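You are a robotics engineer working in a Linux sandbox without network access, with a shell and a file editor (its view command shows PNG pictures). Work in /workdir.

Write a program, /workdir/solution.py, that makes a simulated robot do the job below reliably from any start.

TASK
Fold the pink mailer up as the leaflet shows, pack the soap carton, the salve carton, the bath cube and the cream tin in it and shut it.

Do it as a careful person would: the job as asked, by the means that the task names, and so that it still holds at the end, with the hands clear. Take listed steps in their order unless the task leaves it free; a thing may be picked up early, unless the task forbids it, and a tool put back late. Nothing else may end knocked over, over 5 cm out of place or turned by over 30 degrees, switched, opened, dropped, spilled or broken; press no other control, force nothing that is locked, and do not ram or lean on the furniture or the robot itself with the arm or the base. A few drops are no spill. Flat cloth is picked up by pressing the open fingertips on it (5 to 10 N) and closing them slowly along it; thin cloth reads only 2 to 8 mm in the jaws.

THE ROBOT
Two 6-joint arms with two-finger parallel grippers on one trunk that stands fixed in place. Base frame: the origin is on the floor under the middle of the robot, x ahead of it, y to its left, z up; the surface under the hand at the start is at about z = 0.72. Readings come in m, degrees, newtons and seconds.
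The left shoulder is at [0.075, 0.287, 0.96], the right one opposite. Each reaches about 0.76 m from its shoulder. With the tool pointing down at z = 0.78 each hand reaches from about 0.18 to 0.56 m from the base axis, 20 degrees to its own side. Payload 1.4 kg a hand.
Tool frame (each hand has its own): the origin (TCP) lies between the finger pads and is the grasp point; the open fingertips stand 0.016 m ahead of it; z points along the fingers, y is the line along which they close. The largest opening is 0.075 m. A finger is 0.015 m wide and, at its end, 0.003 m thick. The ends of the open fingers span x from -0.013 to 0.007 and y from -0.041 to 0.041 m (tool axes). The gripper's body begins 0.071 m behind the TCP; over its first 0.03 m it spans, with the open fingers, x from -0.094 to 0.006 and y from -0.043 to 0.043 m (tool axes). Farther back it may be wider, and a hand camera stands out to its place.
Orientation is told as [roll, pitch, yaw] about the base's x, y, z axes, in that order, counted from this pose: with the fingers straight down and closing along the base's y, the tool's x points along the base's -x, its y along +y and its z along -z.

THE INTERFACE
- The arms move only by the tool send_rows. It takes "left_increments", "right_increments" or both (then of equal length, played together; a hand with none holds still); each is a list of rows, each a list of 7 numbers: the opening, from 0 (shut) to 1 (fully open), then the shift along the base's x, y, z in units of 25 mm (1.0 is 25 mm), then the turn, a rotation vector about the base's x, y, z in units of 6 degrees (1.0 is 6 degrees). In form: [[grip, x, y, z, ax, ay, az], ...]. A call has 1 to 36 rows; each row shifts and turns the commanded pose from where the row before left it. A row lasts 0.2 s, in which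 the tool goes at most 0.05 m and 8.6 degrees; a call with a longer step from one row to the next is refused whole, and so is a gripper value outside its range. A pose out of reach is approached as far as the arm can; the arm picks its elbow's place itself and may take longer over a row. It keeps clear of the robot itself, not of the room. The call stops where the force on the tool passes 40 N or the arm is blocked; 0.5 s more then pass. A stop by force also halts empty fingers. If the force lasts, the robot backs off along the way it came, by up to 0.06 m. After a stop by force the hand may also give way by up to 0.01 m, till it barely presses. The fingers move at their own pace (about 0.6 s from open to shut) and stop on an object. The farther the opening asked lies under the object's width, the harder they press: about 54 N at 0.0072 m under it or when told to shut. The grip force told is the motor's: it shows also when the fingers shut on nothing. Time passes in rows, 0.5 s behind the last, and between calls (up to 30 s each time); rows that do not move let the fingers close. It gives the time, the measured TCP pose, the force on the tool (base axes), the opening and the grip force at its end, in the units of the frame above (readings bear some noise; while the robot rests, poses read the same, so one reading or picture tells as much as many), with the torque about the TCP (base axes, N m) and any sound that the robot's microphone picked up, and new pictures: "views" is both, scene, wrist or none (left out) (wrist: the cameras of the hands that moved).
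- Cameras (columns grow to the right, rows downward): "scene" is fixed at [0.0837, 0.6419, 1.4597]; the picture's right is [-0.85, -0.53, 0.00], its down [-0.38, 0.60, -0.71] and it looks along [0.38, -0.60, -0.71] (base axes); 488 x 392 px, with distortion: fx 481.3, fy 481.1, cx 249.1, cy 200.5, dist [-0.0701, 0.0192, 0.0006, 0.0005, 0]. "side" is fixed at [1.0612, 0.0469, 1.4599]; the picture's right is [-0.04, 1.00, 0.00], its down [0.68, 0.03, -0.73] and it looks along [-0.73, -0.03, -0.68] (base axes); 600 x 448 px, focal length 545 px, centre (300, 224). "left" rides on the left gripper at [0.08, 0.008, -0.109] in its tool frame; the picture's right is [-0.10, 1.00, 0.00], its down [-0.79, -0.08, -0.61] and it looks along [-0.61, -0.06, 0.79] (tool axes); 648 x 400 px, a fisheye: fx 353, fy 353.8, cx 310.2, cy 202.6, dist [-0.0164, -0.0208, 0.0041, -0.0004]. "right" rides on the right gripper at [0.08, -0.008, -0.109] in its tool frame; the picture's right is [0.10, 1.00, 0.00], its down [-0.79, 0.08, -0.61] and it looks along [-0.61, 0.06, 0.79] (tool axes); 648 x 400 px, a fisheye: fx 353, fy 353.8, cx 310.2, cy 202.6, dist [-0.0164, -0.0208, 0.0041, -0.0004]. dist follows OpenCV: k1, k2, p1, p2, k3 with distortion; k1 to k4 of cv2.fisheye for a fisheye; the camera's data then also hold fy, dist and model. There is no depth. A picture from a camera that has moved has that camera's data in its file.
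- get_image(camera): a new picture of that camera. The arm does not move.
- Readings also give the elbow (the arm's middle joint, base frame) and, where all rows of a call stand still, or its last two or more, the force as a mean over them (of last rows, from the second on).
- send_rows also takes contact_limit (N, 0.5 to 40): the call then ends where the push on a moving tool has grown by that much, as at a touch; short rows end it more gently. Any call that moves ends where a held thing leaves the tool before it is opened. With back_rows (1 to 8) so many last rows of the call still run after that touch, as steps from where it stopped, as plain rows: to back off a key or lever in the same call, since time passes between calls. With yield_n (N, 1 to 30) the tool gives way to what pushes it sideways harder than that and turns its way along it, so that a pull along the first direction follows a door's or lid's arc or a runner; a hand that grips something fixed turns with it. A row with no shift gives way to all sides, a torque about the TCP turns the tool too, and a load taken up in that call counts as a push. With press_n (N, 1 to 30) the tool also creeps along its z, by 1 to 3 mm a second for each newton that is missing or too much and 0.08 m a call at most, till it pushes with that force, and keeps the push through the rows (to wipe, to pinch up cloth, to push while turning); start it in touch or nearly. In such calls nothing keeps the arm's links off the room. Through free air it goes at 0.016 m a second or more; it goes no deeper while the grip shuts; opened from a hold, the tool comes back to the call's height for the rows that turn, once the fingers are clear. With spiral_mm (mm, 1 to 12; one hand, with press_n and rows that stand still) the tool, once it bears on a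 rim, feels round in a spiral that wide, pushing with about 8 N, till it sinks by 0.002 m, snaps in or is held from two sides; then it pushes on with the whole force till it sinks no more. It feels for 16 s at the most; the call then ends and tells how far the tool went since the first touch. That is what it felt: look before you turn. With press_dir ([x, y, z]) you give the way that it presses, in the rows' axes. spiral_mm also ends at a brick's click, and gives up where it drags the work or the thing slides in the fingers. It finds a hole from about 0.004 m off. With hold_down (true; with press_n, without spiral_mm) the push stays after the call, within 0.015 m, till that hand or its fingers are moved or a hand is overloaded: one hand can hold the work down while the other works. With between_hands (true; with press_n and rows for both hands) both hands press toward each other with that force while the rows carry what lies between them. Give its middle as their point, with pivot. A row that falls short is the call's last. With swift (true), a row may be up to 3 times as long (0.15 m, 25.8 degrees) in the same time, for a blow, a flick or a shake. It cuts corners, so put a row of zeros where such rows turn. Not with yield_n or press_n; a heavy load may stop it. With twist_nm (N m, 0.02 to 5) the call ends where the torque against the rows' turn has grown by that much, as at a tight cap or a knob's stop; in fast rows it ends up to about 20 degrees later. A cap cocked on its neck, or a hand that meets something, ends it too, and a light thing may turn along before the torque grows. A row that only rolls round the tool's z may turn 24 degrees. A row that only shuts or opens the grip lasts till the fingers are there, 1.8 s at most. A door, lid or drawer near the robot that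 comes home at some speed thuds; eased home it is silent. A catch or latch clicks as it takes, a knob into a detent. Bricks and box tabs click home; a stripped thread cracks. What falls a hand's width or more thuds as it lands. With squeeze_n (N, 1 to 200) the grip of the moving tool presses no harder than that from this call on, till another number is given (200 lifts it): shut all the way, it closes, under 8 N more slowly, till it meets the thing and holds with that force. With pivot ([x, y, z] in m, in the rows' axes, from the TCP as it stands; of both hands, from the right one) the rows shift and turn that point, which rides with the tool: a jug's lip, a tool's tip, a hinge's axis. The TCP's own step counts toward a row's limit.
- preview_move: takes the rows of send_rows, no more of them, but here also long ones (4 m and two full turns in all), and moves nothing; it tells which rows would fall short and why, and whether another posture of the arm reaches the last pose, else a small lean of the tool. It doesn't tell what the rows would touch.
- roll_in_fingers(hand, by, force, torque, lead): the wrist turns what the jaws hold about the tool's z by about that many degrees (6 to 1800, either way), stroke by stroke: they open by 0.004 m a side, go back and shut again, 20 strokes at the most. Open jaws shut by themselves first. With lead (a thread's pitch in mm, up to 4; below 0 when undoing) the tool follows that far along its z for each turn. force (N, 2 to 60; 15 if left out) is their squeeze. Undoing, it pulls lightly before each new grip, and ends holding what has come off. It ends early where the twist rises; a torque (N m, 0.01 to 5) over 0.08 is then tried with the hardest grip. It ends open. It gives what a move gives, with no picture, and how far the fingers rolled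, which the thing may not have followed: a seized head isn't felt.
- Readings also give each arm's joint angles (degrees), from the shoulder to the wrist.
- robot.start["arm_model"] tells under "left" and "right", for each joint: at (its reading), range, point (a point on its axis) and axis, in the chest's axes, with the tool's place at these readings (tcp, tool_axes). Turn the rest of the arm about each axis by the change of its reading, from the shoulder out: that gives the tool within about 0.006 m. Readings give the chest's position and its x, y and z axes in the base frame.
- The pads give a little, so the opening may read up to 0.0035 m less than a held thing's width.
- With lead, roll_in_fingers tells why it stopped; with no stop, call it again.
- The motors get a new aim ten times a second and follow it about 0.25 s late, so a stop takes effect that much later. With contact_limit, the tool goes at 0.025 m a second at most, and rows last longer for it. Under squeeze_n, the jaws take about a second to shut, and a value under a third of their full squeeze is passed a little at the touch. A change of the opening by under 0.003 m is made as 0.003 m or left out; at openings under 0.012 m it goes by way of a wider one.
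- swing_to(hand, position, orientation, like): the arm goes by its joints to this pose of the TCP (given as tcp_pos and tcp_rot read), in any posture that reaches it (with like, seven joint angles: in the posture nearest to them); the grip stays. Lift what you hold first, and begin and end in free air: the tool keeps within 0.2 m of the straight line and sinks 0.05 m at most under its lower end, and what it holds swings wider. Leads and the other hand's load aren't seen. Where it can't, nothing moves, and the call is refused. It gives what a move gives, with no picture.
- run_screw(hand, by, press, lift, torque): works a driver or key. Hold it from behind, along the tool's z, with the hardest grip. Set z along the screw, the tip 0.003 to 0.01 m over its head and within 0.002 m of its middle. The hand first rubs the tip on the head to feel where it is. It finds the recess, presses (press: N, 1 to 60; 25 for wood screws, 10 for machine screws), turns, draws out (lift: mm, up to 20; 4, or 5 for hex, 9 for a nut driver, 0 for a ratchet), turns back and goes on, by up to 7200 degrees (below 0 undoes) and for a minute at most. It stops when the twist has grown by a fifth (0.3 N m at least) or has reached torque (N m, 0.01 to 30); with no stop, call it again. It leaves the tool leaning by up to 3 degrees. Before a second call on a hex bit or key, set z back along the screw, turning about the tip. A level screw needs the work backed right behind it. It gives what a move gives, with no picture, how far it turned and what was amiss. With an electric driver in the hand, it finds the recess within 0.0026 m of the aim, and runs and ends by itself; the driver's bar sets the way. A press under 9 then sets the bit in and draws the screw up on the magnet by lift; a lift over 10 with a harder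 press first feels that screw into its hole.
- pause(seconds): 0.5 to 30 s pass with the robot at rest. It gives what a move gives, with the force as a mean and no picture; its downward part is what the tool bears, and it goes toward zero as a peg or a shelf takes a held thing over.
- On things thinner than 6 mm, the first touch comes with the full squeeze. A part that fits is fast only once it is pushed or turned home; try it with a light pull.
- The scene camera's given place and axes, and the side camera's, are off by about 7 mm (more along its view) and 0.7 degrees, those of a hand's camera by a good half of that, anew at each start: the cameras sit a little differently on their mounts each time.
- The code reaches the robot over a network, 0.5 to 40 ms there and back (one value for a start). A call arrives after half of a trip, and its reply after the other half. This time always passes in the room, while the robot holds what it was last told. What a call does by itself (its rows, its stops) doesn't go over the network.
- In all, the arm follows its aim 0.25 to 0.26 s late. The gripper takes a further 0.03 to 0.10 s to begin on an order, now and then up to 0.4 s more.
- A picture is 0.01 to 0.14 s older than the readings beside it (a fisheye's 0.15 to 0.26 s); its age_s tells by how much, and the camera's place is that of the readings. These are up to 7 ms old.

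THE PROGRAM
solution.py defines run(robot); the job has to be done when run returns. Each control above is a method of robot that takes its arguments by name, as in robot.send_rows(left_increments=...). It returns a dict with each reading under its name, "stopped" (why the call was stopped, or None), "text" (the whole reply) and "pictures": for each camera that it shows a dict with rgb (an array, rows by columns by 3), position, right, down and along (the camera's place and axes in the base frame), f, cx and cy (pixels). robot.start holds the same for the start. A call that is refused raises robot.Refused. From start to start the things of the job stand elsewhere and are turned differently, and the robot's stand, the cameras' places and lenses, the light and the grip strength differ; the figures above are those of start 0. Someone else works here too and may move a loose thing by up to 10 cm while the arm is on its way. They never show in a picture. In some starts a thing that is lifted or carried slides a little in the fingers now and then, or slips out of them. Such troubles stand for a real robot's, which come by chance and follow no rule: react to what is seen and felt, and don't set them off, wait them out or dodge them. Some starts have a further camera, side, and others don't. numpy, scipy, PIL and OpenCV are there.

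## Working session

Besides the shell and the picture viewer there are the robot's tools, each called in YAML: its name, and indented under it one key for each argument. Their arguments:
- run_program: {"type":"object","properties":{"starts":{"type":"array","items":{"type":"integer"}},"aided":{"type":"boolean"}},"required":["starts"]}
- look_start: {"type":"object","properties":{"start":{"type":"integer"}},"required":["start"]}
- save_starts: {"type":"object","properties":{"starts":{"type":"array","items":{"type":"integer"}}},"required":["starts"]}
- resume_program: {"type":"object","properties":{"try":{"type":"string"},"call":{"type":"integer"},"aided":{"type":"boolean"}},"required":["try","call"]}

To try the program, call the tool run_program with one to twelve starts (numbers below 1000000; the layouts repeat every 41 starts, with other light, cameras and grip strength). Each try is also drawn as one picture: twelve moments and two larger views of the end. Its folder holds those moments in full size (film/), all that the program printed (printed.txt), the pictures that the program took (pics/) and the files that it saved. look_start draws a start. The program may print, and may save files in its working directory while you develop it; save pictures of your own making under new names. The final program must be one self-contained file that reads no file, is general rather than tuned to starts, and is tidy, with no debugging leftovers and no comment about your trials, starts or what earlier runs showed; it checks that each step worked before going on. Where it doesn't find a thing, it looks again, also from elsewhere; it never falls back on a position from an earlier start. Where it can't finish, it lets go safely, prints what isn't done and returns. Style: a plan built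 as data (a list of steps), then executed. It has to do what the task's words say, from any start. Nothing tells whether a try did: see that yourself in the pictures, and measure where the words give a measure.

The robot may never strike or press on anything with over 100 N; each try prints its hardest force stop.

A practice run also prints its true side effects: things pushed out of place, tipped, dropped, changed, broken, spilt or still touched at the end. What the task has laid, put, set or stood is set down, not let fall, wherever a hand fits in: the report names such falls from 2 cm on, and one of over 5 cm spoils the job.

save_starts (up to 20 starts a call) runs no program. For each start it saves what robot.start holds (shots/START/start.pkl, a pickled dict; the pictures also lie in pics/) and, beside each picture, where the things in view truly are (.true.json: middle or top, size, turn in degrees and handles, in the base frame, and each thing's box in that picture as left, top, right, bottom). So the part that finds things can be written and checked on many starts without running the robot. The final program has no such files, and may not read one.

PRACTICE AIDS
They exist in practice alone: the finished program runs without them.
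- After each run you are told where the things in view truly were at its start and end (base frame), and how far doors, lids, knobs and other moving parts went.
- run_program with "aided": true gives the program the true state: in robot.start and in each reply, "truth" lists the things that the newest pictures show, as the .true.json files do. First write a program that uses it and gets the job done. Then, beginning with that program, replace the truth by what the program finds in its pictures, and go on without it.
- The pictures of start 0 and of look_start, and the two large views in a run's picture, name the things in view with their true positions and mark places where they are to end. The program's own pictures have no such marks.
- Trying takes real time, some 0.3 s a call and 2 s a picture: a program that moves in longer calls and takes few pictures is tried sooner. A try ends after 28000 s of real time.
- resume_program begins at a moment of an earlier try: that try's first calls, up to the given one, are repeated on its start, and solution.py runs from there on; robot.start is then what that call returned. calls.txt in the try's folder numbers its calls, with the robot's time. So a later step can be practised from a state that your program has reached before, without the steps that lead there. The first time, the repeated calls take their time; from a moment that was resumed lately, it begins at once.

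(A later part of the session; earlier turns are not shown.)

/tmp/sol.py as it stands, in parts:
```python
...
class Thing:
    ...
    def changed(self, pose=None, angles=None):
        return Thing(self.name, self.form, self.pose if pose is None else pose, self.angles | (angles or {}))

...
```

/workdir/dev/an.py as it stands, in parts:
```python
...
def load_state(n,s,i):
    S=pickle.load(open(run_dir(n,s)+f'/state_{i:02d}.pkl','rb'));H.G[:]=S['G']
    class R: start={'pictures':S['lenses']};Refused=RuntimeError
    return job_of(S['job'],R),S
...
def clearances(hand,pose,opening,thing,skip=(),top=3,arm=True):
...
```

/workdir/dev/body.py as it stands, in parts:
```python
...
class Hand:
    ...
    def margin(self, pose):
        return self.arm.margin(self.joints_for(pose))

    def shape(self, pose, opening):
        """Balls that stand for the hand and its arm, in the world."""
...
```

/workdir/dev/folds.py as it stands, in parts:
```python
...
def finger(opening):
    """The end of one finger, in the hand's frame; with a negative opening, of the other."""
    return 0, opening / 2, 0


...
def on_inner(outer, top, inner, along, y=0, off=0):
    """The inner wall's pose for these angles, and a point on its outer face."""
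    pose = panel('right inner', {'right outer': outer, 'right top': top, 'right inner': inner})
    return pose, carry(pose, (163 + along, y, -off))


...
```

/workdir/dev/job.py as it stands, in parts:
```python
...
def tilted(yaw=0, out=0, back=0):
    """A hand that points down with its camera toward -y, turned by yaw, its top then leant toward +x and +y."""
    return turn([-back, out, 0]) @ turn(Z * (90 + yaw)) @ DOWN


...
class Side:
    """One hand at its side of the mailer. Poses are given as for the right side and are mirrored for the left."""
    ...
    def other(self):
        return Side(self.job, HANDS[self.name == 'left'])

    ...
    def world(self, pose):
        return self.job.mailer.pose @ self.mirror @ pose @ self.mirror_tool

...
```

```bash
cd /workdir/dev; cat geo.py kin.py things.py calib.py an.py
```

```text
import collections
import contextlib
import copy
import functools
import itertools
import math
import cv2
import numpy as np
from scipy.spatial.transform import Rotation

# ---------------------------------------------------------------- geometry
# Lengths are in millimetres and angles in degrees throughout.

DOWN = np.diag([-1.0, 1.0, -1.0])
X, Y, Z = np.eye(3)


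def unit(v):
    v = np.asarray(v, float)
    return v / (np.linalg.norm(v, axis=-1, keepdims=True) + 1e-12)


def turn(vector):
    """Rotation matrix of a rotation vector."""
    return cv2.Rodrigues(np.radians(np.asarray(vector, float)))[0]


def turn_of(matrix):
    return Rotation.from_matrix(matrix).as_rotvec(degrees=True)


def frame(rotation=np.eye(3), origin=(0, 0, 0)):
    pose = np.eye(4)
    pose[:3, :3], pose[:3, 3] = rotation, origin
    return pose


def inverse(pose):
    return frame(pose[:3, :3].T, -pose[:3, :3].T @ pose[:3, 3])


def carry(pose, points):
    return np.asarray(points, float) @ pose[:3, :3].T + pose[:3, 3]


def about(point, vector):
    """The rigid motion that turns about an axis through a point."""
    rotation, point = turn(vector), np.asarray(point, float)
    return frame(rotation, point - rotation @ point)


def nudge(six):
    return frame(turn(six[3:6]), six[:3])


def blend(a, b, share):
    rotation = turn(share * turn_of(b[:3, :3] @ a[:3, :3].T)) @ a[:3, :3]
    return frame(rotation, a[:3, 3] + share * (b[:3, 3] - a[:3, 3]))


def offset(a, b, radius=100):
    """How far apart two poses are, at that distance from their origins."""
    return np.linalg.norm((a - b)[:3, 3]) + radius * np.radians(np.linalg.norm(turn_of(a[:3, :3] @ b[:3, :3].T)))


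def wrap(angle, period=360.0):
    return (angle + period / 2) % period - period / 2


def camera_pose(picture):
    u, _, vt = np.linalg.svd(np.array([picture['right'], picture['down'], picture['along']], float).T)
    return frame(u @ vt, 1000 * np.asarray(picture['position'], float))


def project(picture, pose, points):
    """Pixels of points for a camera at that pose; NaN where they cannot be seen."""
    p = (np.asarray(points, float) - pose[:3, 3]) @ pose[:3, :3]
    k = picture.get('dist')
    radius = np.hypot(p[..., 0], p[..., 1]) + 1e-9
    angle = np.arctan2(radius, p[..., 2])
    if picture.get('model') == 'fisheye':
        a = np.minimum(angle, 1.45)
        s = a * a
        scale = a * (1 + s * (k[0] + s * (k[1] + s * (k[2] + s * k[3])))) / radius
        x, y = p[..., 0] * scale, p[..., 1] * scale
    else:
        scale = np.tan(np.minimum(angle, 0.95)) / radius
        x, y = p[..., 0] * scale, p[..., 1] * scale
        if k is not None:
            s = x * x + y * y
            gain = 1 + s * (k[0] + s * (k[1] + s * k[4]))
            x, y = (x * gain + 2 * k[2] * x * y + k[3] * (s + 2 * x * x),
                    y * gain + k[2] * (s + 2 * y * y) + 2 * k[3] * x * y)
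    return np.stack([picture['f'] * x + picture['cx'], picture.get('fy', picture['f']) * y + picture['cy']], -1)


def rays(picture, pose, pixels):
    """Directions of the lines of sight through pixels."""
    pixels = np.asarray(pixels, float).reshape(-1, 1, 2)
    lens = np.array([[picture['f'], 0, picture['cx']], [0, picture.get('fy', picture['f']), picture['cy']], [0, 0, 1]])
    k = picture.get('dist')
    if picture.get('model') == 'fisheye':
        flat = cv2.fisheye.undistortPoints(pixels, lens, np.asarray(k, float))
    else:
        flat = cv2.undistortPoints(pixels, lens, None if k is None else np.asarray(k, float))
    flat = flat.reshape(-1, 2)
    return unit(np.c_[flat, np.ones(len(flat))]) @ pose[:3, :3].T


def sample(image, pixels, border=0):
    pixels = np.asarray(pixels, np.float32)
    return cv2.remap(image, pixels[..., 0], pixels[..., 1], cv2.INTER_LINEAR, borderValue=border)
from geo import *

# ---------------------------------------------------------------- the arms


class Arm:
    """Kinematics of one arm, from the model that the robot gives."""

    def __init__(self, model, chest):
        moving = [i for i, (low, high) in enumerate(model['range']) if high > low]
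        self.moving = moving
        self.limits = np.array(model['range'], float)[moving]
        self.axes = unit(np.array(model['axis'], float)[moving])
        self.points = 1000 * (np.array(model['point'], float)[moving] + chest)
        self.home = np.array(model['at'], float)[moving]
        u, _, vt = np.linalg.svd(np.array(model['tool_axes'], float).T)
        self.tool = frame(u @ vt, 1000 * (np.array(model['tcp'], float) + chest))
        base, shoulder, elbow, wrist, yoke, flange = self.points
        centre = flange + self.axes[5] * ((yoke - flange) @ self.axes[5])
        self.centre = carry(inverse(self.tool), centre)
        self.lengths = [np.linalg.norm(b - a) for a, b in ((shoulder, elbow), (elbow, wrist), (wrist, centre))]
        self.offset = np.linalg.norm((shoulder - base)[:2])
        self.zero = np.zeros(6)
        self.zero = self.home - self.joints(self.tool)

    def chain(self, joints):
        """The tool's pose, and each joint's point and axis."""
        motion, points, axes = np.eye(4), [], []
        for point, axis, angle in zip(self.points, self.axes, joints - self.home):
            points.append(carry(motion, point))
            axes.append(motion[:3, :3] @ axis)
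            motion = motion @ about(point, axis * angle)
        return motion @ self.tool, np.array(points), np.array(axes)

    def joints(self, pose):
        """Joint angles for a tool pose; None where the arm is too short."""
        upper, fore, link = self.lengths
        centre = carry(pose, self.centre) - [*self.points[0, :2], self.points[1, 2]]
        heading = math.atan2(centre[1], centre[0])
        out = np.array([math.cos(heading), math.sin(heading), 0.0])
        across = np.array([-out[1], out[0], 0.0])
        along = pose[:3, 2]
        pitch = math.atan2(along @ out, along[2]) % (2 * math.pi)
        r = centre @ out - self.offset - link * math.sin(pitch)
        h = centre[2] - link * math.cos(pitch)
        cosine = (r * r + h * h - upper ** 2 - fore ** 2) / (2 * upper * fore)
        if abs(cosine) > 1:
            return None
        bend = math.acos(cosine)
        lift = math.atan2(r, h) - math.atan2(fore * math.sin(bend), upper + fore * math.cos(bend))
        hinge = out * math.cos(pitch) - Z * math.sin(pitch)
        side = self.axes[0, 2]
        angles = [side * heading, lift, bend, pitch - lift - bend, -side * math.asin(along @ across),
                  side * math.atan2(-pose[:3, 1] @ hinge, pose[:3, 0] @ hinge)]
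        return np.degrees(angles) + self.zero

    def margin(self, joints):
        """How many degrees the joints keep from their limits, or steps of 2 mm the arm from its full length."""
        if joints is None:
            return -90.0
        spare = sum(self.lengths[:2]) * (1 - math.cos(math.radians(joints[2] - self.zero[2]) / 2))
        return min(*(joints - self.limits[:, 0]), *(self.limits[:, 1] - joints), spare / 2)


def tool_pose(reading, hand):
    rotation = Rotation.from_euler('xyz', reading[hand + '_tcp_rot'], degrees=True).as_matrix()
    return frame(rotation @ DOWN, 1000 * np.array(reading[hand + '_tcp_pos']))
from geo import *

# ---------------------------------------------------------------- the things
# The mailer's frame: the origin is on the table under the middle of the bottom,
# x points to its right side, y to its back, z up.

CARD = 2.7


def mirrored(half):
    return half + [(-x, y) for x, y in reversed(half) if x]


def arc(x, y, radius, begin, end, count=5):
    return [(x + radius * math.cos(a), y + radius * math.sin(a)) for a in np.radians(np.linspace(begin, end, count))]


def die_cut():
    """Panels as name: (parent, point of the crease, its axis, outline in the flat blank)."""
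    panels = {
        'bottom': (None, (0, 0), Z, mirrored([(98.3, -54), (98.3, 54)])),
        'front': ('bottom', (0, -54), -X, mirrored(arc(0, -112, 11, 90, 0) + [(95, -112), (95, -54)])),
        'back': ('bottom', (0, 54), X, mirrored([(95, 54), (95, 111.7)])),
        'lid': ('back', (0, 111.7), X, mirrored([(87, 111.7), (87, 216.2)])),
        'tuck': ('lid', (0, 216.2), X, mirrored([(82, 216.2)] + arc(64, 249.3, 18, 0, 90))),
    }
    ear = [(95, 57), (145, 57), (145, 96), (120, 110), (95, 110)]
    wing = [(87, 115), (103, 119), (118, 131), (130, 147.5), (136, 161), (136, 192), (87, 211)]
    inner = [(163, 51), (219.7, 50), (219.7, 39), (222.3, 37), (222.3, 20), (219.7, 18)]
    inner += [(x, -y) for x, y in reversed(inner)]
    for side, s in (('right ', 1), ('left ', -1)):
        def own(points, sy=1):
            return [(s * x, sy * y) for x, y in points]
        panels.update({
            side + 'front ear': ('front', (s * 95, 0), -s * Y, own(ear, -1)),
            side + 'back ear': ('back', (s * 95, 0), -s * Y, own(ear)),
            side + 'outer': ('bottom', (s * 98.3, 0), -s * Y,
                             own([(98.3, -55.3), (156.3, -55.3), (156.3, 55.3), (98.3, 55.3)])),
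            side + 'top': (side + 'outer', (s * 156.3, 0), -s * Y, own([(156.3, -51), (163, -51), (163, 51), (156.3, 51)])),
            side + 'inner': (side + 'top', (s * 163, 0), -s * Y, own(inner)),
            side + 'wing': ('lid', (s * 87, 0), -s * Y, own(wing)),
        })
    return panels


def round_about(outline, step):
    """Evenly spaced points along an outline, and its direction at each."""
    corners, points, along = np.array(outline, float), [], []
    for a, b in zip(corners, np.roll(corners, -1, 0)):
        count = max(1, round(np.linalg.norm(b - a) / step))
        points += [a + (b - a) * index / count for index in range(count)]
        along += [(b - a) / count] * count
    return np.array(points), np.array(along)


def lifted(points, height):
    return np.c_[points, np.full(len(points), height)]


class Form:
    """Hinged slabs of one thickness, with points on their rims, round their faces and all over them."""

    def __init__(self, parts, thickness):
        self.parts, self.thickness = parts, thickness
        rims, self.faces, clouds = [], [], []
        for index, (_, _, _, outline) in enumerate(parts.values()):
            ring, along = round_about(outline, 5.0)
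            for height in (0, thickness):
                rims.append(np.c_[lifted(ring + along / 2, height), lifted(unit(along), 0),
                                  lifted(np.full(len(ring), thickness - 2 * height), index)])
            layers = np.linspace(0, thickness, 3 + int(thickness / 2))
            self.faces += [(index, lifted(round_about(outline, 12.0)[0], height)) for height in layers]
            rims += [np.array([[*corner, height, *Z, 0, index]]) for corner in outline for height in layers[2:-2:2]]
            contour = np.array(outline, np.float32)
            inner = [(x, y) for x in np.arange(ring[:, 0].min() + 3, ring[:, 0].max(), 7.0)
                     for y in np.arange(ring[:, 1].min() + 3, ring[:, 1].max(), 7.0)
                     if cv2.pointPolygonTest(contour, (x, y), False) > 0]
            clouds.append(lifted(lifted(np.r_[inner, ring], thickness - CARD / 2), index))
        rims, clouds = np.concatenate(rims), np.concatenate(clouds)
        self.rim, self.along, self.across, self.rim_part = rims[:, :3], rims[:, 3:6], rims[:, 6], rims[:, 7].astype(int)
        self.cloud, self.cloud_part = clouds[:, :3], clouds[:, 3].astype(int)
        self.loops = np.concatenate([loop for _, loop in self.faces])
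        self.loop_part = np.concatenate([[index] * len(loop) for index, loop in self.faces])
        self.loop_ends = np.cumsum([len(loop) for _, loop in self.faces])[:-1]
        self.creases = list(parts)[1:]
        self.carries = np.array([[crease in self.line(name) for crease in self.creases] for name in parts], bool)

    def line(self, name):
        """A part and all that it hangs on."""
        return [name] + self.line(self.parts[name][0]) if name else []

    def poses(self, angles):
        """The motion of each part out of the flat form."""
        poses = {}
        for name, (parent, point, axis, _) in self.parts.items():
            poses[name] = poses[parent] @ about((*point, CARD / 2), axis * angles.get(name, 0)) if parent else np.eye(4)
        return poses


BLANK = Form(die_cut(), CARD)


def solid(length, width, height):
    """A block, or with no width a round tin."""
    outline = mirrored([(length / 2, -width / 2), (length / 2, width / 2)]) if width else arc(0, 0, length / 2, 15, 360, 24)
    return Form({'body': (None, (0, 0), Z, outline)}, height)


def on_table(x, y, yaw, z=0.0):
    return frame(turn(Z * yaw), (x, y, z))


def yaw_of(pose):
    return math.degrees(math.atan2(pose[1, 0], pose[0, 0]))


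class Thing:
    """Where a thing is thought to be, and how far its creases are bent."""

    def __init__(self, name, form, pose, angles=None):
        self.name, self.form, self.pose = name, form, pose
        self.angles = dict.fromkeys(form.creases, 0.0) | (angles or {})

    def changed(self, pose=None, angles=None):
        return Thing(self.name, self.form, self.pose if pose is None else pose, self.angles | (angles or {}))

    def part_poses(self):
        return self.pose @ np.array(list(self.form.poses(self.angles).values()))

    def place(self, points, parts):
        poses = self.part_poses[parts]
        return np.einsum('nij,nj->ni', poses[:, :3, :3], points) + poses[:, :3, 3]

    def points(self):
        return self.place(self.form.cloud, self.form.cloud_part)
from sight import *
from body import *
from scipy.optimize import least_squares

# ---------------------------------------------------------------- calibration

ERROR_DOUBTS = np.repeat([3.0, 3.0, 3.0, 0.5, 6.0, 1.5], 3)
POSTURE_DOUBTS = np.repeat([0.9, 0.25], 3)
WIDE, NARROW = (40, 30, 20, 12, 8, 5, 4, 3), (12, 8, 5, 4, 3)


def locate_camera(view, blank):
    """The camera's pose as the flat blank tells it, and the covariance of that; None if the blank does not fit."""
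    _, (correction,), normal = fit(blank, [view], np.full(3 + len(BLANK.creases), 1e-3), WIDE)
    found = view.corrected(correction)
    right, wrong = found.agreement(blank)
    if right < 15000 or wrong > 0.05 * right or len(found.match_edges(blank, 3)[0]) < 70:
        return None
    return found.pose, np.linalg.inv(normal[-6:, -6:])


def calibrate(hands, sightings):
    """Sets the hands' errors from (hand or None, joints or given pose, located pose, covariance) of each picture.

    Gives the motion that brings the blank and the located cameras to their true places, and the typical miss.
    """
    weights = [np.linalg.cholesky(np.linalg.inv(covariance + np.diag(POSTURE_DOUBTS ** 2 * (1 if hand else 25)))).T
               for hand, _, _, covariance in sightings]

    def misses(numbers):
        for hand, errors in zip(hands, numbers[3:].reshape(2, -1)):
            hand.set_errors(errors)
        motion, found = on_table(*numbers[:3]), []
        for (hand, reading, located, _), weight in zip(sightings, weights):
            told, seen = hand.pose_at(reading) @ hand.camera if hand else reading, motion @ located
            found.append(weight @ np.r_[(told - seen)[:3, 3], turn_of(told[:3, :3] @ seen[:3, :3].T)])
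        found = np.array(found)
        return np.r_[(found / (1 + (found ** 2).sum(1, keepdims=True) / 30) ** 0.25).ravel(),
                     numbers[3:] / np.tile(ERROR_DOUBTS, 2)]

    numbers = least_squares(misses, np.r_[0, 0, 0, hands[0].errors, hands[1].errors], max_nfev=12, x_scale=1.0).x
    return on_table(*numbers[:3]), np.median(np.abs(misses(numbers)[:6 * len(sightings)]))
# analysis helpers
from harness import *
import harness as H,glob
def run_dir(n,s): return glob.glob(f'/workdir/runs/{n:03d}_start{s}')[0]
def load_log(n,s): return pickle.load(open(run_dir(n,s)+'/log.pkl','rb'))
def load_state(n,s,i):
    S=pickle.load(open(run_dir(n,s)+f'/state_{i:02d}.pkl','rb'));H.G[:]=S['G']
    class R: start={'pictures':S['lenses']};Refused=RuntimeError
    return job_of(S['job'],R),S
def local(job,e,name,M=None):
    h=job.body.hands[name];h.read(e);M=e['M'] if M is None else M;m=np.diag([h.side,1,1,1])
    return m@inverse(M)@h.pose@np.diag([1,h.side,1,1]),m@inverse(M)@e['goal'][name][0]@np.diag([1,h.side,1,1])
def trace(n,s,a,b,i=0):
    job,S=load_state(n,s,i)
    for e in load_log(n,s):
        if a<=e['n']<=b and e['call']=='send_rows':
            o=f"{e['n']} {e['where'].split('/')[-1]}"
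            for name in HANDS:
                if name+'_increments' in e['args']:
                    p,g=local(job,e,name);o+=f" {name[0]} {p[:3,3]} off {(p-g)[:3,3]} w {e[name+'_grip_width']*1000:.1f}"
            print(o)
PARTS=list(BLANK.parts)
def label(hand,opening,i):
    n=len(hand_shape(2*round(float(opening)/2),hand.side));hs=hand_shape(2*round(float(opening)/2),hand.side)
    if i>=n: return ['upper','fore','wrist','yoke','link'][sum(int(i-n>=k) for k in (8,17,18,19))]
    return str(hs[i].round().astype(int).tolist())
def clearances(hand,pose,opening,thing,skip=(),top=3,arm=True):
    if arm: s=hand.shape(pose,opening)
    else: hs=hand_shape(2*round(float(opening)/2),hand.side);s=np.c_[carry(pose,hs[:,:3]),hs[:,3]]
    out=[((s[:,2]-s[:,3]).min(),'table',label(hand,opening,(s[:,2]-s[:,3]).argmin()))]
    for k,name in enumerate(PARTS):
        if name in skip: continue
        d=cKDTree(thing.points[BLANK.cloud_part==k]).query(s[:,:3])[0]-s[:,3]-1.4;out.append((d.min(),short(name),label(hand,opening,d.argmin())))
    return ' '.join(f'{b}:{a:.0f}{c}' for a,b,c in sorted(out)[:top])
```

```bash
cd /workdir/dev; ls old; grep -n "^def " lab.py; ls ../runs | tail -15
```

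```text
body.py
geo.py
kin.py
model.py
6:def mo(yaw=0,lu=0,lv=0): return turn([-lv,lu,0])@turn(Z*(90+yaw))@DOWN
7:def at(p,R,tip=(0,0,0)): return frame(R,np.asarray(p,float)-R@np.asarray(tip,float))
8:def push(F,R,tip): return np.r_[F,np.cross(R@np.asarray(tip,float),F)/1000]
9:def short(k):
87:def flip(B,h,edge,out,O0,span,roll,F=22,lift=2,N=10,toe=5,say=True):
106:def drag(B,h,x,y,yaw,O=None,p=(0,25,3),F=22,w=73):
113:def natural(h,p,lean=None):
116:def drag2(B,x,y,yaw,u=130,v=0,F=7,say=True):
127:def slack(B,h,T,w,t):
132:def drag3(B,x,y,yaw,F=7,say=True):
149:def hold(B,p,O,F=14):
151:def unhold(B,d=(0,0,30)): B.go(oth=[(None,None,[0,0,0]),frame(origin=d)@B.at(B.oth)],say=False)
152:def on(ang,name,p): return carry(panel_poses(ang)[name],p)
153:def dry(B,tag='',**A):
156:def E(wall,phi,om,sg,l=24,r=42,w=0,rel=0):
159:def pinch_ear(B,wall,sg,om,phi=0,holder=None):
168:def sweep(B,wall,keys,F=.8):
177:def chain(o,t,i,s=45,v=0,d=0): return on({'outerR':o,'topR':t,'innerR':i},'innerR',[163+s,v,-d])
178:def session(*resume,**k):
189:def ears(B):
193:def fork_raise(B,holder):
200:def roll(B,o0=40,N=40):
213:def clasp(B,F=6,v=-12):
216:def unclasp(B,v=-12):
218:def gather(B,F=13):
224:def ungather(B):
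226:def roll(B,o0=40,N=200):
244:def roll(B,o0=40):
265:def seat(B):
270:def pack(B,name,t):
285:def LID(lam): return about([0,54,59.05],X*lam)
286:def lid_hold(B,lam=15):
292:def lid_drop(B,lam=0):
295:def crease_tuck(B,lam=15,u=45,yaw=90):
305:def crease_wing(B,lam=5,z=101,lean=68):
314:def wing_off(B,lam=5,z=101,lean=68):
317:def cur(B,h): return np.diag([B.s,1,1,1])@inverse(B.M)@h.goal@np.diag([1,B.s,1,1])
318:def track(B,poses,most=9,tol=3,both=False,cam='side',speed=7,tries=3,tag='trk'):
332:def crease_tuck(B,lam=15,u=45,yaw=90):
338:def crease_wing(B,lam=5,z=112,lean=72):
344:def crease_wing(B,lam=5,z=112,lean=72,cam=None):
350:def pinch_wing(B,lam=5,z=108,lean=72):
352:def wing_off(B,lam=5,z=108,lean=72):
355:def wedge(lam,tau,d=24,u=35,w=None,lean=None):
359:def shut(B):
364:def wedge(lam,tau,lean,l=24,u=25,w=None):
370:def shut(B,lam=4,u=25):
374:def on_lid(lam,lean,d=24,u=25,w=72):
376:def wing_off(B,lam=5,z=108,lean=72):
379:def tuck_in(B,lam=15,u=35):
386:def carry_lid(B,u=35):
389:def backstop(B):
391:def carry_lid(B,u=20):
394:def press_lid(B,u=20):
087_start3
087_start5
087_start6
088_start12
088_start13
088_start24
088_start3
088_start5
088_start9
089_start3
090_start3
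091_start3
092_start3
093_start3
094_start3
```

```bash
cd /workdir/dev; cat sight.py
```

```text
from things import *

# ---------------------------------------------------------------- seeing
# Colours are told by red = log(R / G), blue = log(B / G) and the brightest channel.

COLOURS = {
    'mailer': (lambda r, b, light: (r > 0.11) & (b > -0.1 - 0.15 * r) & (b < 0.1) & (light > np.where(r > 0.33, 48, 75)), (1, -1, 0)),
    'mat': (lambda r, b, light: (r < -0.04) & (b < -0.06) & (b > -0.31) & (light > 30), None),
    'soap carton': (lambda r, b, light: (r < 0.03) & (r > -0.3) & (b < -0.33) & (light > 50), (0.6, 0.6, -1)),
    'salve carton': (lambda r, b, light: (r > 0.03) & (b < -0.3 - 0.7 * r) & (light > 80), (1, 0, -0.8)),
    'bath cube': (lambda r, b, light: (r > 0.05) & (b > 0.11) & (light > 70), (0.3, -1, 0.8)),
    'cream tin': (lambda r, b, light: (r < 0.02) & (b > 0.05) & (light > 70), (0, -0.4, 1)),
}
GOODS = tuple(COLOURS)[2:]


class View:
    """A picture, its camera's pose in the world and how well that is known (mm, degrees)."""

    def __init__(self, picture, pose, doubt, balls=(), hand=None):
        self.picture, self.pose, self.doubt, self.hand = picture, pose, doubt, hand
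        self.grain = 1.25 * max(pose[2, 3], 150) / picture['f']
        self.rgb = picture['rgb'].astype(np.float32)
        soft = cv2.GaussianBlur(self.rgb, (0, 0), 0.8)
        logs, light = np.log(soft + 6), soft.max(-1)
        self.masks = {name: test(logs[..., 0] - logs[..., 1], logs[..., 2] - logs[..., 1], light)
                      for name, (test, _) in COLOURS.items()}
        robot = (light < 85).astype(np.uint8)
        for *centre, radius in balls:
            far = np.linalg.norm(centre - pose[:3, 3])
            if (centre - pose[:3, 3]) @ pose[:3, 2] > 0.4 * far:
                cv2.circle(robot, self.pixels(centre).astype(int).tolist(), int(picture['f'] * (radius + 14) / far), 1, -1)
        self.robot, self.glare, self.known = robot > 0, soft.min(-1) > 200, {}

    def corrected(self, by):
        view = copy.copy(self)
        view.pose = shifted(self.pose, by)
        return view

    def pixels(self, points):
        return project(self.picture, self.pose, points)

    def evidence(self, name):
        """1 where a thing shows, -1 where it does not, 0 where something may hide it."""
        if name not in self.known:
            hidden = self.robot & ~self.masks['mat']
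            hidden |= self.glare if name in GOODS else np.any([self.masks[other] for other in GOODS], 0)
            self.known[name] = np.where(self.masks[name], 1, np.where(hidden, 0, -1)).astype(np.float32)
        return self.known[name]

    def draw(self, thing):
        mask = np.zeros(self.rgb.shape[:2], np.uint8)
        form = thing.form
        corners = np.round(16 * self.pixels(thing.place(form.loops, form.loop_part))).astype(np.int32)
        for loop in np.split(corners, form.loop_ends):
            cv2.fillPoly(mask, [loop], 255, shift=4)
        return mask

    def agreement(self, thing):
        """The areas (square mm) in the thing's outline that show it, and that show something else."""
        inside = self.evidence(thing.name)[self.draw(thing) > 0]
        return self.grain ** 2 * np.array([np.count_nonzero(inside > 0), np.count_nonzero(inside < 0)])

    def match_edges(self, thing, reach):
        """The rim points on the thing's outline, its normals there, and the pixels where the picture has that edge."""
        form = thing.form
        rim = thing.place(form.rim, form.rim_part)
        spots = self.pixels(rim)
        along = unit(self.pixels(thing.place(form.rim + form.along, form.rim_part)) - spots)
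        normals = np.c_[along[:, 1], -along[:, 0]]
        ahead, behind, far_ahead, far_behind = sample(
            self.draw(thing), spots + np.array([1.5, -1.5, 4, -4])[:, None, None] * normals, 128)
        normals[ahead > behind] *= -1
        twins = self.pixels(thing.place(form.rim + np.outer(form.across, Z), form.rim_part))
        keep = np.flatnonzero((np.minimum(ahead, behind) < 60) & (np.maximum(ahead, behind) > 200)
                              & (np.minimum(far_ahead, far_behind) < 30) & (((twins - spots) * normals).sum(1) <= 0))
        if not len(keep):
            return keep, rim[keep], normals[keep], spots[keep]
        steps = np.arange(-reach - 3, reach + 3.1, 0.5)
        line = spots[keep, None] + steps[:, None] * normals[keep, None]
        signal = sample(self.rgb @ np.array(COLOURS[thing.name][1], np.float32), line)
        shows = sample(self.evidence(thing.name), line)
        drop = np.where((shows[:, :-12] > 0.5) & (shows[:, 12:] < -0.5), signal[:, 4:-8] - signal[:, 8:-4], 0)
        steps, rows = steps[6:-6], np.arange(len(keep))
        best = (np.minimum(drop, 0.2 * drop + 24) / (1 + (steps / reach) ** 2)).argmax(1)
        window = np.clip(best[:, None] + np.arange(-3, 4), 0, len(steps) - 1)
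        weights = np.maximum(drop[rows[:, None], window] - 0.5 * drop[rows, best][:, None], 0) + 1e-9
        found = spots[keep] + ((weights * steps[window]).sum(1) / weights.sum(1))[:, None] * normals[keep]
        strong = drop[rows, best] > 10
        return keep[strong], rim[keep[strong]], normals[keep[strong]], found[strong]

    def equations(self, thing, reach):
        """How far the outline is off at each edge point, and how that changes with the thing and with the camera."""
        reach = max(3, round(reach / self.grain))
        index, points, normals, found = self.match_edges(thing, reach)
        spots, form = self.pixels(points), thing.form
        slope = np.stack([((self.pixels(points + 0.1 * axis) - spots) * normals).sum(1) / 0.1 for axis in (X, Y, Z)], 1)

        def turning(centre):
            return np.radians(np.cross(points - centre, slope))

        columns = [slope[:, 0], slope[:, 1], turning(thing.pose[:3, 3])[:, 2]]
        for number, crease in enumerate(form.creases):
            (_, point, axis, _), pose = form.parts[crease], thing.part_poses[number + 1]
            columns.append(turning(carry(pose, (*point, CARD / 2))) @ pose[:3, :3] @ axis
                           * form.carries[form.rim_part[index], number])
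        misses = ((found - spots) * normals).sum(1)
        weights = 0.7 / np.sqrt(1 + (5 * misses / reach) ** 2) / max(1.0, reach / 8)
        return (weights[:, None] * np.stack(columns, 1), -weights[:, None] * np.c_[slope, turning(self.pose[:3, 3])],
                weights * misses)


def shifted(pose, six):
    """A pose moved along and turned about the world's axes, round its own origin."""
    return frame(turn(six[3:]) @ pose[:3, :3], pose[:3, 3] + six[:3])


def fit(thing, views, doubt, reaches):
    """Fits a thing's outline to the pictures, within the doubts on its x, y, yaw and creases and on the cameras.

    Gives the thing, each camera's correction, and the inverse covariance of all that.
    """
    count = len(doubt)
    prior = 1 / np.concatenate([doubt] + [np.repeat(view.doubt, 3) for view in views]) ** 2
    change, now = np.zeros(len(prior)), thing
    for reach in reaches:
        normal, pull = np.diag(prior), -prior * change
        for number, view in enumerate(views):
            own = np.r_[:count, count + 6 * number:count + 6 * number + 6]
            by_thing, by_camera, misses = view.corrected(change[own[count:]]).equations(now, reach)
            slopes = np.c_[by_thing, by_camera]
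            normal[np.ix_(own, own)] += slopes.T @ slopes
            pull[own] += slopes.T @ misses
        change += np.linalg.solve(normal, pull)
        now = thing.changed(shifted(thing.pose, np.r_[change[:2], 0, 0, 0, change[2]]),
                            {name: thing.angles[name] + by for name, by in zip(thing.form.creases, change[3:count])})
    return now, change[count:].reshape(-1, 6), normal


def agreement(thing, views):
    return sum(view.agreement(thing) for view in views)


def merit(thing, views):
    return agreement(thing, views) @ [1, -1] / len(views)


CELL = 5.0
GROUND = np.stack(np.meshgrid(np.arange(100, 900, CELL), np.arange(-650, 650, CELL), indexing='ij'), -1)


def from_above(views, image, height):
    """Each view's image laid out on the level plane at that height."""
    plane = np.dstack([GROUND, np.full(GROUND.shape[:2], height)])
    return np.array([sample(image(view), view.pixels(plane)) for view in views])


def search(thing, views, yaws, allowed=1.0):
    """The thing at the place on the table where the pictures show most of it."""
    local = carry(inverse(thing.pose), thing.points)
    base = thing.pose[2, 3]
    levels = np.round(local[:, 2] / 20) * 20
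    layers = {level: from_above(views, lambda view: view.evidence(thing.name), base + level).sum(0)
              for level in np.unique(levels)}
    if thing.name in GOODS:
        layers = {level: layer - 0.7 * cv2.blur(layer, (19, 19)) for level, layer in layers.items()}
    half, best = int(np.hypot(*local[:, :2].T).max() / CELL) + 1, []
    for yaw in yaws:
        cells = np.round(carry(on_table(0, 0, yaw), local)[:, :2] / CELL).astype(int) + half
        score = 0
        for level, layer in layers.items():
            kernel = np.zeros((2 * half + 1, 2 * half + 1), np.float32)
            np.add.at(kernel, tuple(cells[levels == level].T), 1)
            score = score + cv2.filter2D(layer, -1, kernel, borderType=cv2.BORDER_CONSTANT)
        score = np.where(allowed, score, -1e9)
        best.append((score.max(), yaw, *GROUND[np.unravel_index(score.argmax(), score.shape)]))
    _, yaw, x, y = max(best)
    return thing.changed(on_table(x, y, yaw, base))


def near(point, radius):
    return np.linalg.norm(GROUND - point[:2], axis=-1) < radius


def try_angles(thing, views, creases):
    """The thing with these creases bent as suits the pictures best; in doubt they stay."""
    for crease in creases:
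        options = [thing] + [thing.changed(angles={crease: angle}) for angle in range(-10, 131, 10)]
        thing = max(options, key=lambda option: merit(option, views) - 60 * (option is not options[0])
                    - abs(option.angles[crease] - options[0].angles[crease]))
    return thing


def follow(expected, views, loose=()):
    """Fits the mailer near where it is expected, or anywhere if it is not there. Gives it and the cameras' corrections."""
    doubt = [12, 12, 5] + [25 if crease in loose else 3 for crease in BLANK.creases]

    def settle(guess, rounds):
        guess = fit(guess, views, np.minimum(doubt, 12), (20, 14, 10))[0]
        for _ in range(rounds):
            guess = try_angles(guess, views, loose)
        guess = guess.changed(angles={name: angle for name, angle in expected.angles.items() if name not in loose})
        return fit(guess, views, doubt, (14, 10, 7, 5, 4, 3, 3))[:2]

    found = settle(expected, 1)
    right, wrong = agreement(found[0], views)
    if wrong > 0.06 * right:
        yaws = yaw_of(expected.pose) + np.arange(-60, 61, 5)
        guesses = search(expected, views, yaws, near(expected.pose[:3, 3], 150)), try_angles(expected, views, loose)
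        best = max((settle(guess, 2) for guess in guesses), key=lambda result: merit(result[0], views))
        if merit(best[0], views) > merit(found[0], views) + 0.02 * right / len(views):
            return best
    return found


SIZES = {'soap carton': (62, 42, 20), 'salve carton': (68, 22, 20), 'bath cube': (36, 36, 22), 'cream tin': (44, 0, 19)}
FORMS = {name: solid(*size) for name, size in SIZES.items()}


def find_item(item, views, allowed):
    """The item where the pictures show it within that part of the table, or None."""
    round_ = not SIZES[item.name][1]
    item = search(item, views, [0] if round_ else range(0, 180, 10), allowed)
    item, corrections, _ = fit(item, views, [10, 10, 0.01 if round_ else 15], (10, 7, 5, 4, 3, 3))
    areas = np.array([view.corrected(by).agreement(item) for view, by in zip(views, corrections)])
    shown = (areas[:, 0] > 250) & (areas[:, 0] > areas[:, 1])
    missed = (areas[:, 1] > 500) & (areas[:, 1] > 4 * areas[:, 0])
    return item if shown.sum() > missed.sum() else None


def map_table(views, blank):
    """The mat's near edge, where the free room behind the blank ends, and the mat's right and left edge."""
    mat = from_above(views, lambda view: view.masks['mat'].astype(np.float32), 0).sum(0) > 0.5
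    free = mat.astype(np.uint8)
    for x, y in np.round((blank.points[:, :2] - GROUND[0, 0]) / CELL).astype(int):
        cv2.circle(free, (int(y), int(x)), 3, 1, -1)
    labels = cv2.connectedComponents(cv2.morphologyEx(free, cv2.MORPH_OPEN, np.ones((5, 5))))[1]
    row, column = np.round((blank.pose[:2, 3] - GROUND[0, 0]) / CELL).astype(int)
    free = labels == labels[row, column]
    xs, ys, mat = GROUND[:, 0, 0], GROUND[0, :, 1], mat & free
    begins = np.percentile(xs[mat.argmax(0)][mat.any(0)], 30)
    right, left = ys[mat.sum(0) > 20][[0, -1]]
    free = cv2.morphologyEx(free.astype(np.uint8), cv2.MORPH_CLOSE, np.ones((15, 15)))
    free[-1] = 0
    ends = xs[row + free[row:].argmin(0)][np.abs(ys - blank.pose[1, 3]) < 160]
    return begins, np.percentile(ends, 25), right, left
```

```bash
cd /workdir/dev; sed -n 175,270p lab.py; cat ../runs/094_start3/out.txt | head -60
```

```text
    else: B.go('sweep',own=path[1:],speed=8,wait=1);B.ang(B.own.name)
    return path
def chain(o,t,i,s=45,v=0,d=0): return on({'outerR':o,'topR':t,'innerR':i},'innerR',[163+s,v,-d])
def session(*resume,**k):
    def deco(f):
        def run(robot):
            B=Lab(robot,resume=(f'{resume[0]:03d}_start{k.get("start","37")}',resume[1]) if resume else None,**k)
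            try: f(B)
            except Trouble as e: print('TROUBLE',B.n,e)
            finally: B.save()
        return run
    return deco
BK=[(0,66,22,10,mo(0,40,-30)),(0,44,18,7,mo(0,45,-25)),(45,42,16,6,mo(0,40,-30)),(90,42,16,4,mo(0,30,-40)),(125,42,16,5,mo(0,25,-42)),(160,42,16,5,mo(0,10,-45))]
FK=[(0,66,22,14,mo(0,35,-12)),(0,44,18,10,mo(0,35,-12)),(45,42,16,6,mo(0,38,-20)),(90,42,16,4,mo(0,38,-20)),(125,42,16,6,mo(0,35,-15)),(160,42,16,7,mo(0,28,-6))]
def ears(B):
    for wall,K in (('back',BK),('front',FK)):
        p=sweep(B,wall,K)
        B.go(own=[(p[-2][0],0,[0,0,0]),p[-3][0],frame(origin=[25,0,0])@p[-3][0],frame(origin=[50,0,25])@p[-3][0]],speed=12,say=False);B.ang(B.own.name);dry(B,**{wall+'_earR':81})
def fork_raise(B,holder):
    w=36;tip=(0,-w/2,0);O=mo(0,50,-8);v=0
    B.travel(B.own,at([235,v,14],O,tip),w);dry(B)
    if holder: hold(B,*holder)
    B.go('in',own=[at([225,v,5],O,tip),at([212,v,5],O,tip)],speed=6);dry(B)
    B.go('raise',own=[at(chain(o,t,t,44,v),O,tip) for o,t,O in ((6,10,mo(0,50,-8)),(25,11,mo(0,50,-10)),(50,10,mo(0,45,-15)),(75,10,mo(0,40,-20)),(90,14,mo(0,35,-25)))],speed=8);B.ang(B.own.name)
    B.go('off',own=[at(chain(70,10,10,44,v),mo(0,35,-25),tip),at(chain(40,9,9,44,v),mo(0,45,-15),tip),at(chain(40,9,9,75,v,10),mo(0,45,-15),tip)],speed=10);dry(B,outerR=42)
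def roll(B,o0=40,N=40):
    w=60;v=0;lv=-30;tip=lambda w:(0,w/2,0)
    B.travel(B.own,at(chain(o0,1,16,42,v,16),mo(0,42,-20),tip(w)),w);dry(B)
    path=[]
    for o,t,i,lu,w,d,f in ((o0+2,1,17,42,60,3,0),(68,8,22,35,60,3,0),(80,20,35,35,60,2,0),(80,40,48,18,60,1,1),(80,55,60,12,60,0,1.5),(82,68,72,6,54,0,1.5),(85,80,80,0,40,0,1)):
        P=panel_poses({'outerR':o,'topR':t,'innerR':i})['innerR']
        path.append((at(chain(o,t,i,42,v,d),mo(0,lu,lv),tip(w)),w,P[:3,2]*f))
    B.go('roll',own=path,speed=7);B.ang(B.own.name)
    B.go('shut',own=[(at([96,v,17],mo(0,0,lv)),0,[0,0,0])],wait=5,squeeze_n=N);B.ang(B.own.name)
    B.go('open',own=[(at([96,v,16],mo(0,0,lv)),12),(at([96,v,16.5],mo(0,0,lv)),24)],wait=2,squeeze_n=200);B.ang(B.own.name);dry(B,outerR=90,topR=90,innerR=90)
    O=mo(0,0,lv);B.go(own=[at([96,-25,75],O),(at([95,-15,75],O),0)],speed=12,say=False)
    B.go('press',own=[at([94.5,-10,62],O),(None,None,[0,0,-16])],wait=2,speed=5)
    B.go(own=[(None,None,[0,0,0]),at([96,-25,85],O)],say=False);B.ang(B.own.name)
def clasp(B,F=6,v=-12):
    O=mo(0,0,-28);B.travel(B.oth,at([-95,v-20,80],O),30)
    B.go(oth=[at([-95,v,40],O),(at([-95,v,39],O),0)],wait=3,speed=10,squeeze_n=20,say=False);B.go(oth=[(None,None,[0,0,-F])],say=False)
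def unclasp(B,v=-12):
    O=mo(0,0,-28);B.go(oth=[(None,None,[0,0,0]),(at([-95,v,40],O),30),at([-95,v-22,82],O)],squeeze_n=200,say=False,speed=12)
def gather(B,F=13):
    O=mo(-90,44,0);tip=(-22,0,-18);f=push([0,0,-F],O,tip);B.s*=-1
    B.travel(B.own,at([99,0,78],O,tip),74)
    B.go('on',own=[at([99,0,60],O,tip),(None,None,f)],speed=6,wait=1,say=False)
    B.go('gather',own=[(at([98,0,56],O,tip),48,f),(at([97,0,49],O,tip),22,f)],speed=1.2,wait=1);B.ang(B.own.name);B.s*=-1
    B.A.update(front=89,back=90)
def ungather(B):
    B.s*=-1;B.go(own=[(None,None,[0,0,0]),frame(origin=[10,0,35])@B.at(B.own)],say=False);B.s*=-1
def roll(B,o0=40,N=200):
    w=60;v=-18;lv=-22;tip=lambda w:(0,w/2,0)
    B.travel(B.own,at(chain(o0,1,16,42,v,16),mo(0,42,-20),tip(w)),w);dry(B)
    path=[]
    for o,t,i,lu,w,d,f in ((o0+2,1,17,42,60,3,0),(68,8,22,35,60,3,0),(80,20,35,35,60,2,0),(80,40,48,18,60,1,1),(80,55,60,12,60,0,1.5),(82,68,72,6,54,0,1.5)):
        P=panel_poses({'outerR':o,'topR':t,'innerR':i})['innerR']
        path.append((at(chain(o,t,i,42,v,d),mo(0,lu,lv),tip(w)),w,P[:3,2]*f))
        if B.dry: B.go(own=path[-1:]);dry(B,t,outerR=o,topR=t,innerR=i)
    B.go('roll',own=path[-1 if B.dry else 0:]+[(at([93,v,14],mo(0,0,lv)),44,[1.5,0,-2]),(at([89,v,7],mo(0,0,lv)),36,[1.5,0,-2.5])],speed=7,wait=1);B.ang(B.own.name);dry(B,outerR=90,topR=95,innerR=60)
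    B.go('shut',own=[(at([92,v,7],mo(0,0,lv)),18,[0,0,-1]),(at([95,v,7.5],mo(0,3,lv)),0,[0,0,0])],wait=3,speed=1.5,squeeze_n=N);B.ang(B.own.name)
    for k in range(3):
        if B.own.width<11.5: break
        B.go('wiggle',own=[at([95,v,7.5],mo(0,a,lv)) for a in (8,-4,8,0)],wait=1,speed=3);B.ang(B.own.name)
    if B.own.width>11.5: raise Trouble('not shut')
    B.go('open',own=[(at([95,v,7],mo(0,0,lv)),12),(at([95,v,7.5],mo(0,0,lv)),24)],wait=2,squeeze_n=200);B.ang(B.own.name);dry(B,outerR=90,topR=90,innerR=90)
    O=mo(0,0,lv);B.go(own=[at([96,v-12,75],O),(at([95,v,75],O),0)],speed=12,say=False)
    B.go('press',own=[at([94,v,62],O),(None,None,[0,0,-16])],wait=2,speed=5)
    B.go(own=[(None,None,[0,0,0]),at([96,v-10,85],O)],say=False);B.ang(B.own.name)
def roll(B,o0=40):
    w=60;v=-18;lv=-22;tip=lambda w:(0,w/2,0);O=mo(0,0,lv);n=B.own.name;S='R' if B.s>0 else 'L'
    B.A.update({'outer'+S:o0,'top'+S:1,'inner'+S:16})
    B.travel(B.own,at(chain(o0,1,16,42,v,16),mo(0,42,-20),tip(w)),w);dry(B)
    path=[]
    for o,t,i,lu,w,d,f in ((o0+2,1,17,42,60,3,0),(68,8,22,35,60,3,0),(80,20,35,35,60,2,0),(80,40,48,18,60,1,1),(80,55,60,12,60,0,1.5),(82,68,72,6,54,0,1.5)):
        P=panel_poses({'outerR':o,'topR':t,'innerR':i})['innerR']
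        path.append((at(chain(o,t,i,42,v,d),mo(0,lu,lv),tip(w)),w,P[:3,2]*f))
    B.go('roll',own=path+[(at([93,v,14],O),44,[1.5,0,-2]),(at([89,v,8],O),36,[1.5,0,-2.5])],speed=7,wait=1);B.ang(n);dry(B,outerR=90,topR=95,innerR=60)
    B.go('shut',own=[(at([92,v,8.5],O),18,[0,0,-1]),(at([95,v,9],mo(0,3,lv)),0,[0,0,0])],wait=3,speed=1.5,squeeze_n=200)
    for k in range(3):
        if B.own.width<11.5: break
        B.go('wiggle',own=[at([95,v,9],mo(0,a,lv)) for a in (8,-4,8,0)],wait=1,speed=3);B.ang(n)
    if B.own.width>11.5: raise Trouble('not shut')
    w=B.own.width-.6
    B.go('ease',own=[(at([95,v,9.3],O),13)],wait=1,say=False);B.go('light',own=[(at([95,v,9],O),w)],wait=3);print(B.reply[n+'_grasp_force'])
    for f in (10,17,24):
        r=B.go(f'f{f}',own=[(at([94,v,8-f/8],O),None,[0,0,-f])],wait=2)
        if 'heard' in r: break
    B.go('open',own=[(at([95,v,6],O),None,[0,0,0]),(at([95,v,7.5],O),24)],wait=1);B.ang(n);dry(B,outerR=90,topR=90,innerR=90)
    seat(B)
def seat(B):
    v=-18;O=mo(0,0,-22);B.go(own=[at([96,v-12,75],O),(at([95,v,75],O),0)],speed=12,say=False)
    B.go('press',own=[at([94,v,62],O),(None,None,[0,0,-18])],wait=2,speed=5)
    B.go(own=[(None,None,[0,0,0]),at([96,v-10,85],O)],say=False);B.ang(B.own.name)
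PACK={'soap carton':(42,20,180,-43,4,-8,28),'bath cube':(36,22,90,38,24,-8,37),'cream tin':(44,19,15,41,-19,0,22),'salve carton':(22,20,180,-1,4,-8,28)}
def pack(B,name,t):
  311 look l at [425.  -6. -91.] moved [ 1.8  0.  -0.1] ERR [0.4 0.  0.1] | RFear 85~90 RBear 80~88 front 76~77 back 69~70 LFear 82~86 LBear 79~88
  322 look lr at [411.  -9. -95.] moved [-12.5  -3.2  -4.4] ERR [-1.1  0.7  0.8] Ltop 5(0) | front 82~83 Linner 6~1
lift the end of the left side: the left top is at 5 degrees
  328 look lr at [411. -10. -95.] moved [-0.1 -0.7 -0. ] ERR [-1.2  0.   0.8] Ltop 5(0)
STOPPED could not lift the end of the left side
end [4] call 328 t 638 real 66 cpu 4 pics 11
```

```bash
cd /workdir; cat runs/093_start3/out.txt; ls runs/093_start3 runs/093_start3/pics | head -50
```

```text
  341 look r at [424.  -4. -91.] moved [ 1.  -0.3  0. ] ERR [ 0.4 -0.2  0. ] | RFear 85~90 Rinner 14~13 RBear 80~88 front 76~77 back 69~69 LFear 82~86 Linner 13~13 LBear 79~88
  350 look r at [423.  -4. -91.] moved [ 0.3 -0.9 -0.1] ERR [ 0.2 -0.9 -0. ] Router 41(41)
  354 look l at [425.  -3. -91.] moved [1.7 1.1 0.1] ERR [1.9 0.2 0.1]
364 shut Rtop 56.5 Rinner 122.9 Router 90.5 front 87.3? back 64.6? w 8.7 50 [ 97.9 -22.1   6.7]
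373 (12, 20, 26) Rtop 59.3 Rinner 120.2 Router 90.4 front 85.8 back 64.6? w 8.4 29 [ 98.2 -26.6  11.3]
   !! 374  stopped: stopped in row 4 (right hand): the force on the tool passed its limit at 40 N (the readings are from after the stop); the commanded pose is now the measured one
   !! 374  stops so far: 1, the hardest at 40 N
   !! 374  stopped in row 4 (right hand): the force on the tool passed its limit at 40 N (the readings are from after the stop); the commanded pose is now the measured one
STOPPED a move was stopped: stopped in row 4 (right hand): the force on the tool passed its limit at 40 N (the readings are from after the stop); the commanded pose is now the measured one
   !! 375  stops so far: 1, the hardest at 40 N
   !! 376  stops so far: 1, the hardest at 40 N
   !! 377  stops so far: 1, the hardest at 40 N
   !! 378  stops so far: 1, the hardest at 40 N
end [6] call 378 t 734 real 170 cpu 4 pics 17
runs/093_start3:
calls.txt
film
film.png
log.pkl
looks
out.txt
pics
printed.txt
solution.py

runs/093_start3/pics:
383_side.json
383_side.png
385_right.json
385_right.png
386_scene.json
386_scene.png
387_side.json
387_side.png
394_right.json
394_right.png
395_scene.json
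395_scene.png
396_side.json
396_side.png
398_left.json
398_left.png
399_scene.json
399_scene.png
400_side.json
400_side.png
407_scene.json
407_scene.png
408_side.json
408_side.png
409_left.json
409_left.png
410_right.json
410_right.png
416_scene.json
416_scene.png
417_side.json
417_side.png
418_left.json
418_left.png
419_right.json
419_right.png
```

```bash
cd /workdir/dev; cat > /tmp/t.py <<'EOF'
from an import *
job,S=load_state(88,3,6)
side=Side(job,'right');other=side.other
fork=46
def under(point, out, back): return at(point, tilted(0, out, back), finger(-fork))
poses=[]
for o,t,i,al,out,back in ((75,4,20,22,40,-20),(96,10,24,21,35,-25),(98,24,26,26,32,-25),(98,40,26,34,28,-25),(85,28,20,38,35,-25)):
    pose,point=on_inner(o,t,i,al);poses.append((under(point,out,back),(o,t,i)))
    print(point,poses[-1][0][:3,3])
for hold in ((55,0,tilted(20,15,-24)),(55,0,tilted(20,22,-24)),(60,0,tilted(20,25,-24)),(60,0,tilted(0,25,-24)),(60,0,tilted(45,22,-24)),(65,0,tilted(0,15,-24))):
    x,y,R=hold;P=other.world(at((x,y,3),R))
    so=other.hand.shape(P,0)
    print(x,y,[round(gap(so,side.hand.shape(side.world(p),fork))) for p,_ in poses],other.hand.margin(P),clearances(other.hand,P,0,job.mailer,skip=('bottom',)))
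for p,(o,t,i) in poses:
    m=job.mailer.changed(angles={'right outer':o,'right top':t,'right inner':i})
    print(side.hand.margin(side.world(p)),clearances(side.hand,side.world(p),fork,m,top=4))
EOF
python3 - < /tmp/t.py
```

```text
[112.5   0.   85.9] [ 94.8  -2.7 100.4]
[77.9  0.  82.4] [59.  -2.9 95.2]
[65.3  0.  79.4] [45.8 -2.7 91.2]
[52.9  0.  73.9] [32.6 -2.4 84.4]
[75.8  0.  94. ] [ 56.9  -2.9 106.8]
55 0 [67, 32, 20, 6, 32] 65.78009206107757 table:-0[6, 2, 0, 0] LFear:2[10, 28, -68, 0] front:9[10, -66, -68, 0]
55 0 [78, 42, 29, 18, 42] 61.52705710810007 table:-0[6, 2, 0, 0] LFear:-0[10, 23, -57, 0] LBear:11[-37, 28, -63, 0]
60 0 [88, 52, 39, 28, 51] 59.32942655769742 table:-1[6, 2, 0, 0] LFear:-1[9, 17, -50, 0] LBear:5[-38, 23, -57, 0]
60 0 [106, 68, 54, 40, 69] 58.726405862717485 table:-0[6, 2, 0, 0] LFear:1[9, 17, -50, 0] LBear:2[-41, 17, -50, 0]
60 0 [56, 20, 8, 5, 20] 60.322041166162336 LFear:-1[10, 9, -68, 0] table:-0[6, -2, 0, 0] front:-0[10, -47, -68, 0]
65 0 [97, 60, 45, 29, 61] 62.99003425764019 table:-0[6, 2, 0, 0] LFear:2[-6, 23, -57, 0] LBear:3[-41, 17, -50, 0]
51.749531963768476 Rinner:1[6, -26, 0, 0] Rtop:17[6, -26, 0, 0] Router:24[6, -26, 0, 0] RFear:34[6, -26, 0, 0]
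50.02285888202094 Rinner:-0[6, -26, 0, 0] Rtop:16[6, -26, 0, 0] Router:22[6, -26, 0, 0] RFear:30[6, -26, 0, 0]
52.539953603686826 Rinner:0[0, -26, 0, 0] Rtop:21[6, -27, -7, 0] Router:27[6, -27, -7, 0] RFear:35[6, -27, -7, 0]
55.92126671786592 Rinner:-0[0, -26, 0, 0] Rtop:27[7, -28, -15, 0] Router:33[7, -28, -15, 0] RFear:39[8, -30, -25, 0]
50.924866711558664 Rinner:0[6, -23, 0, 0] Rtop:33[6, -26, 0, 0] Router:39[6, -26, 0, 0] RFear:41[6, -26, 0, 0]
```

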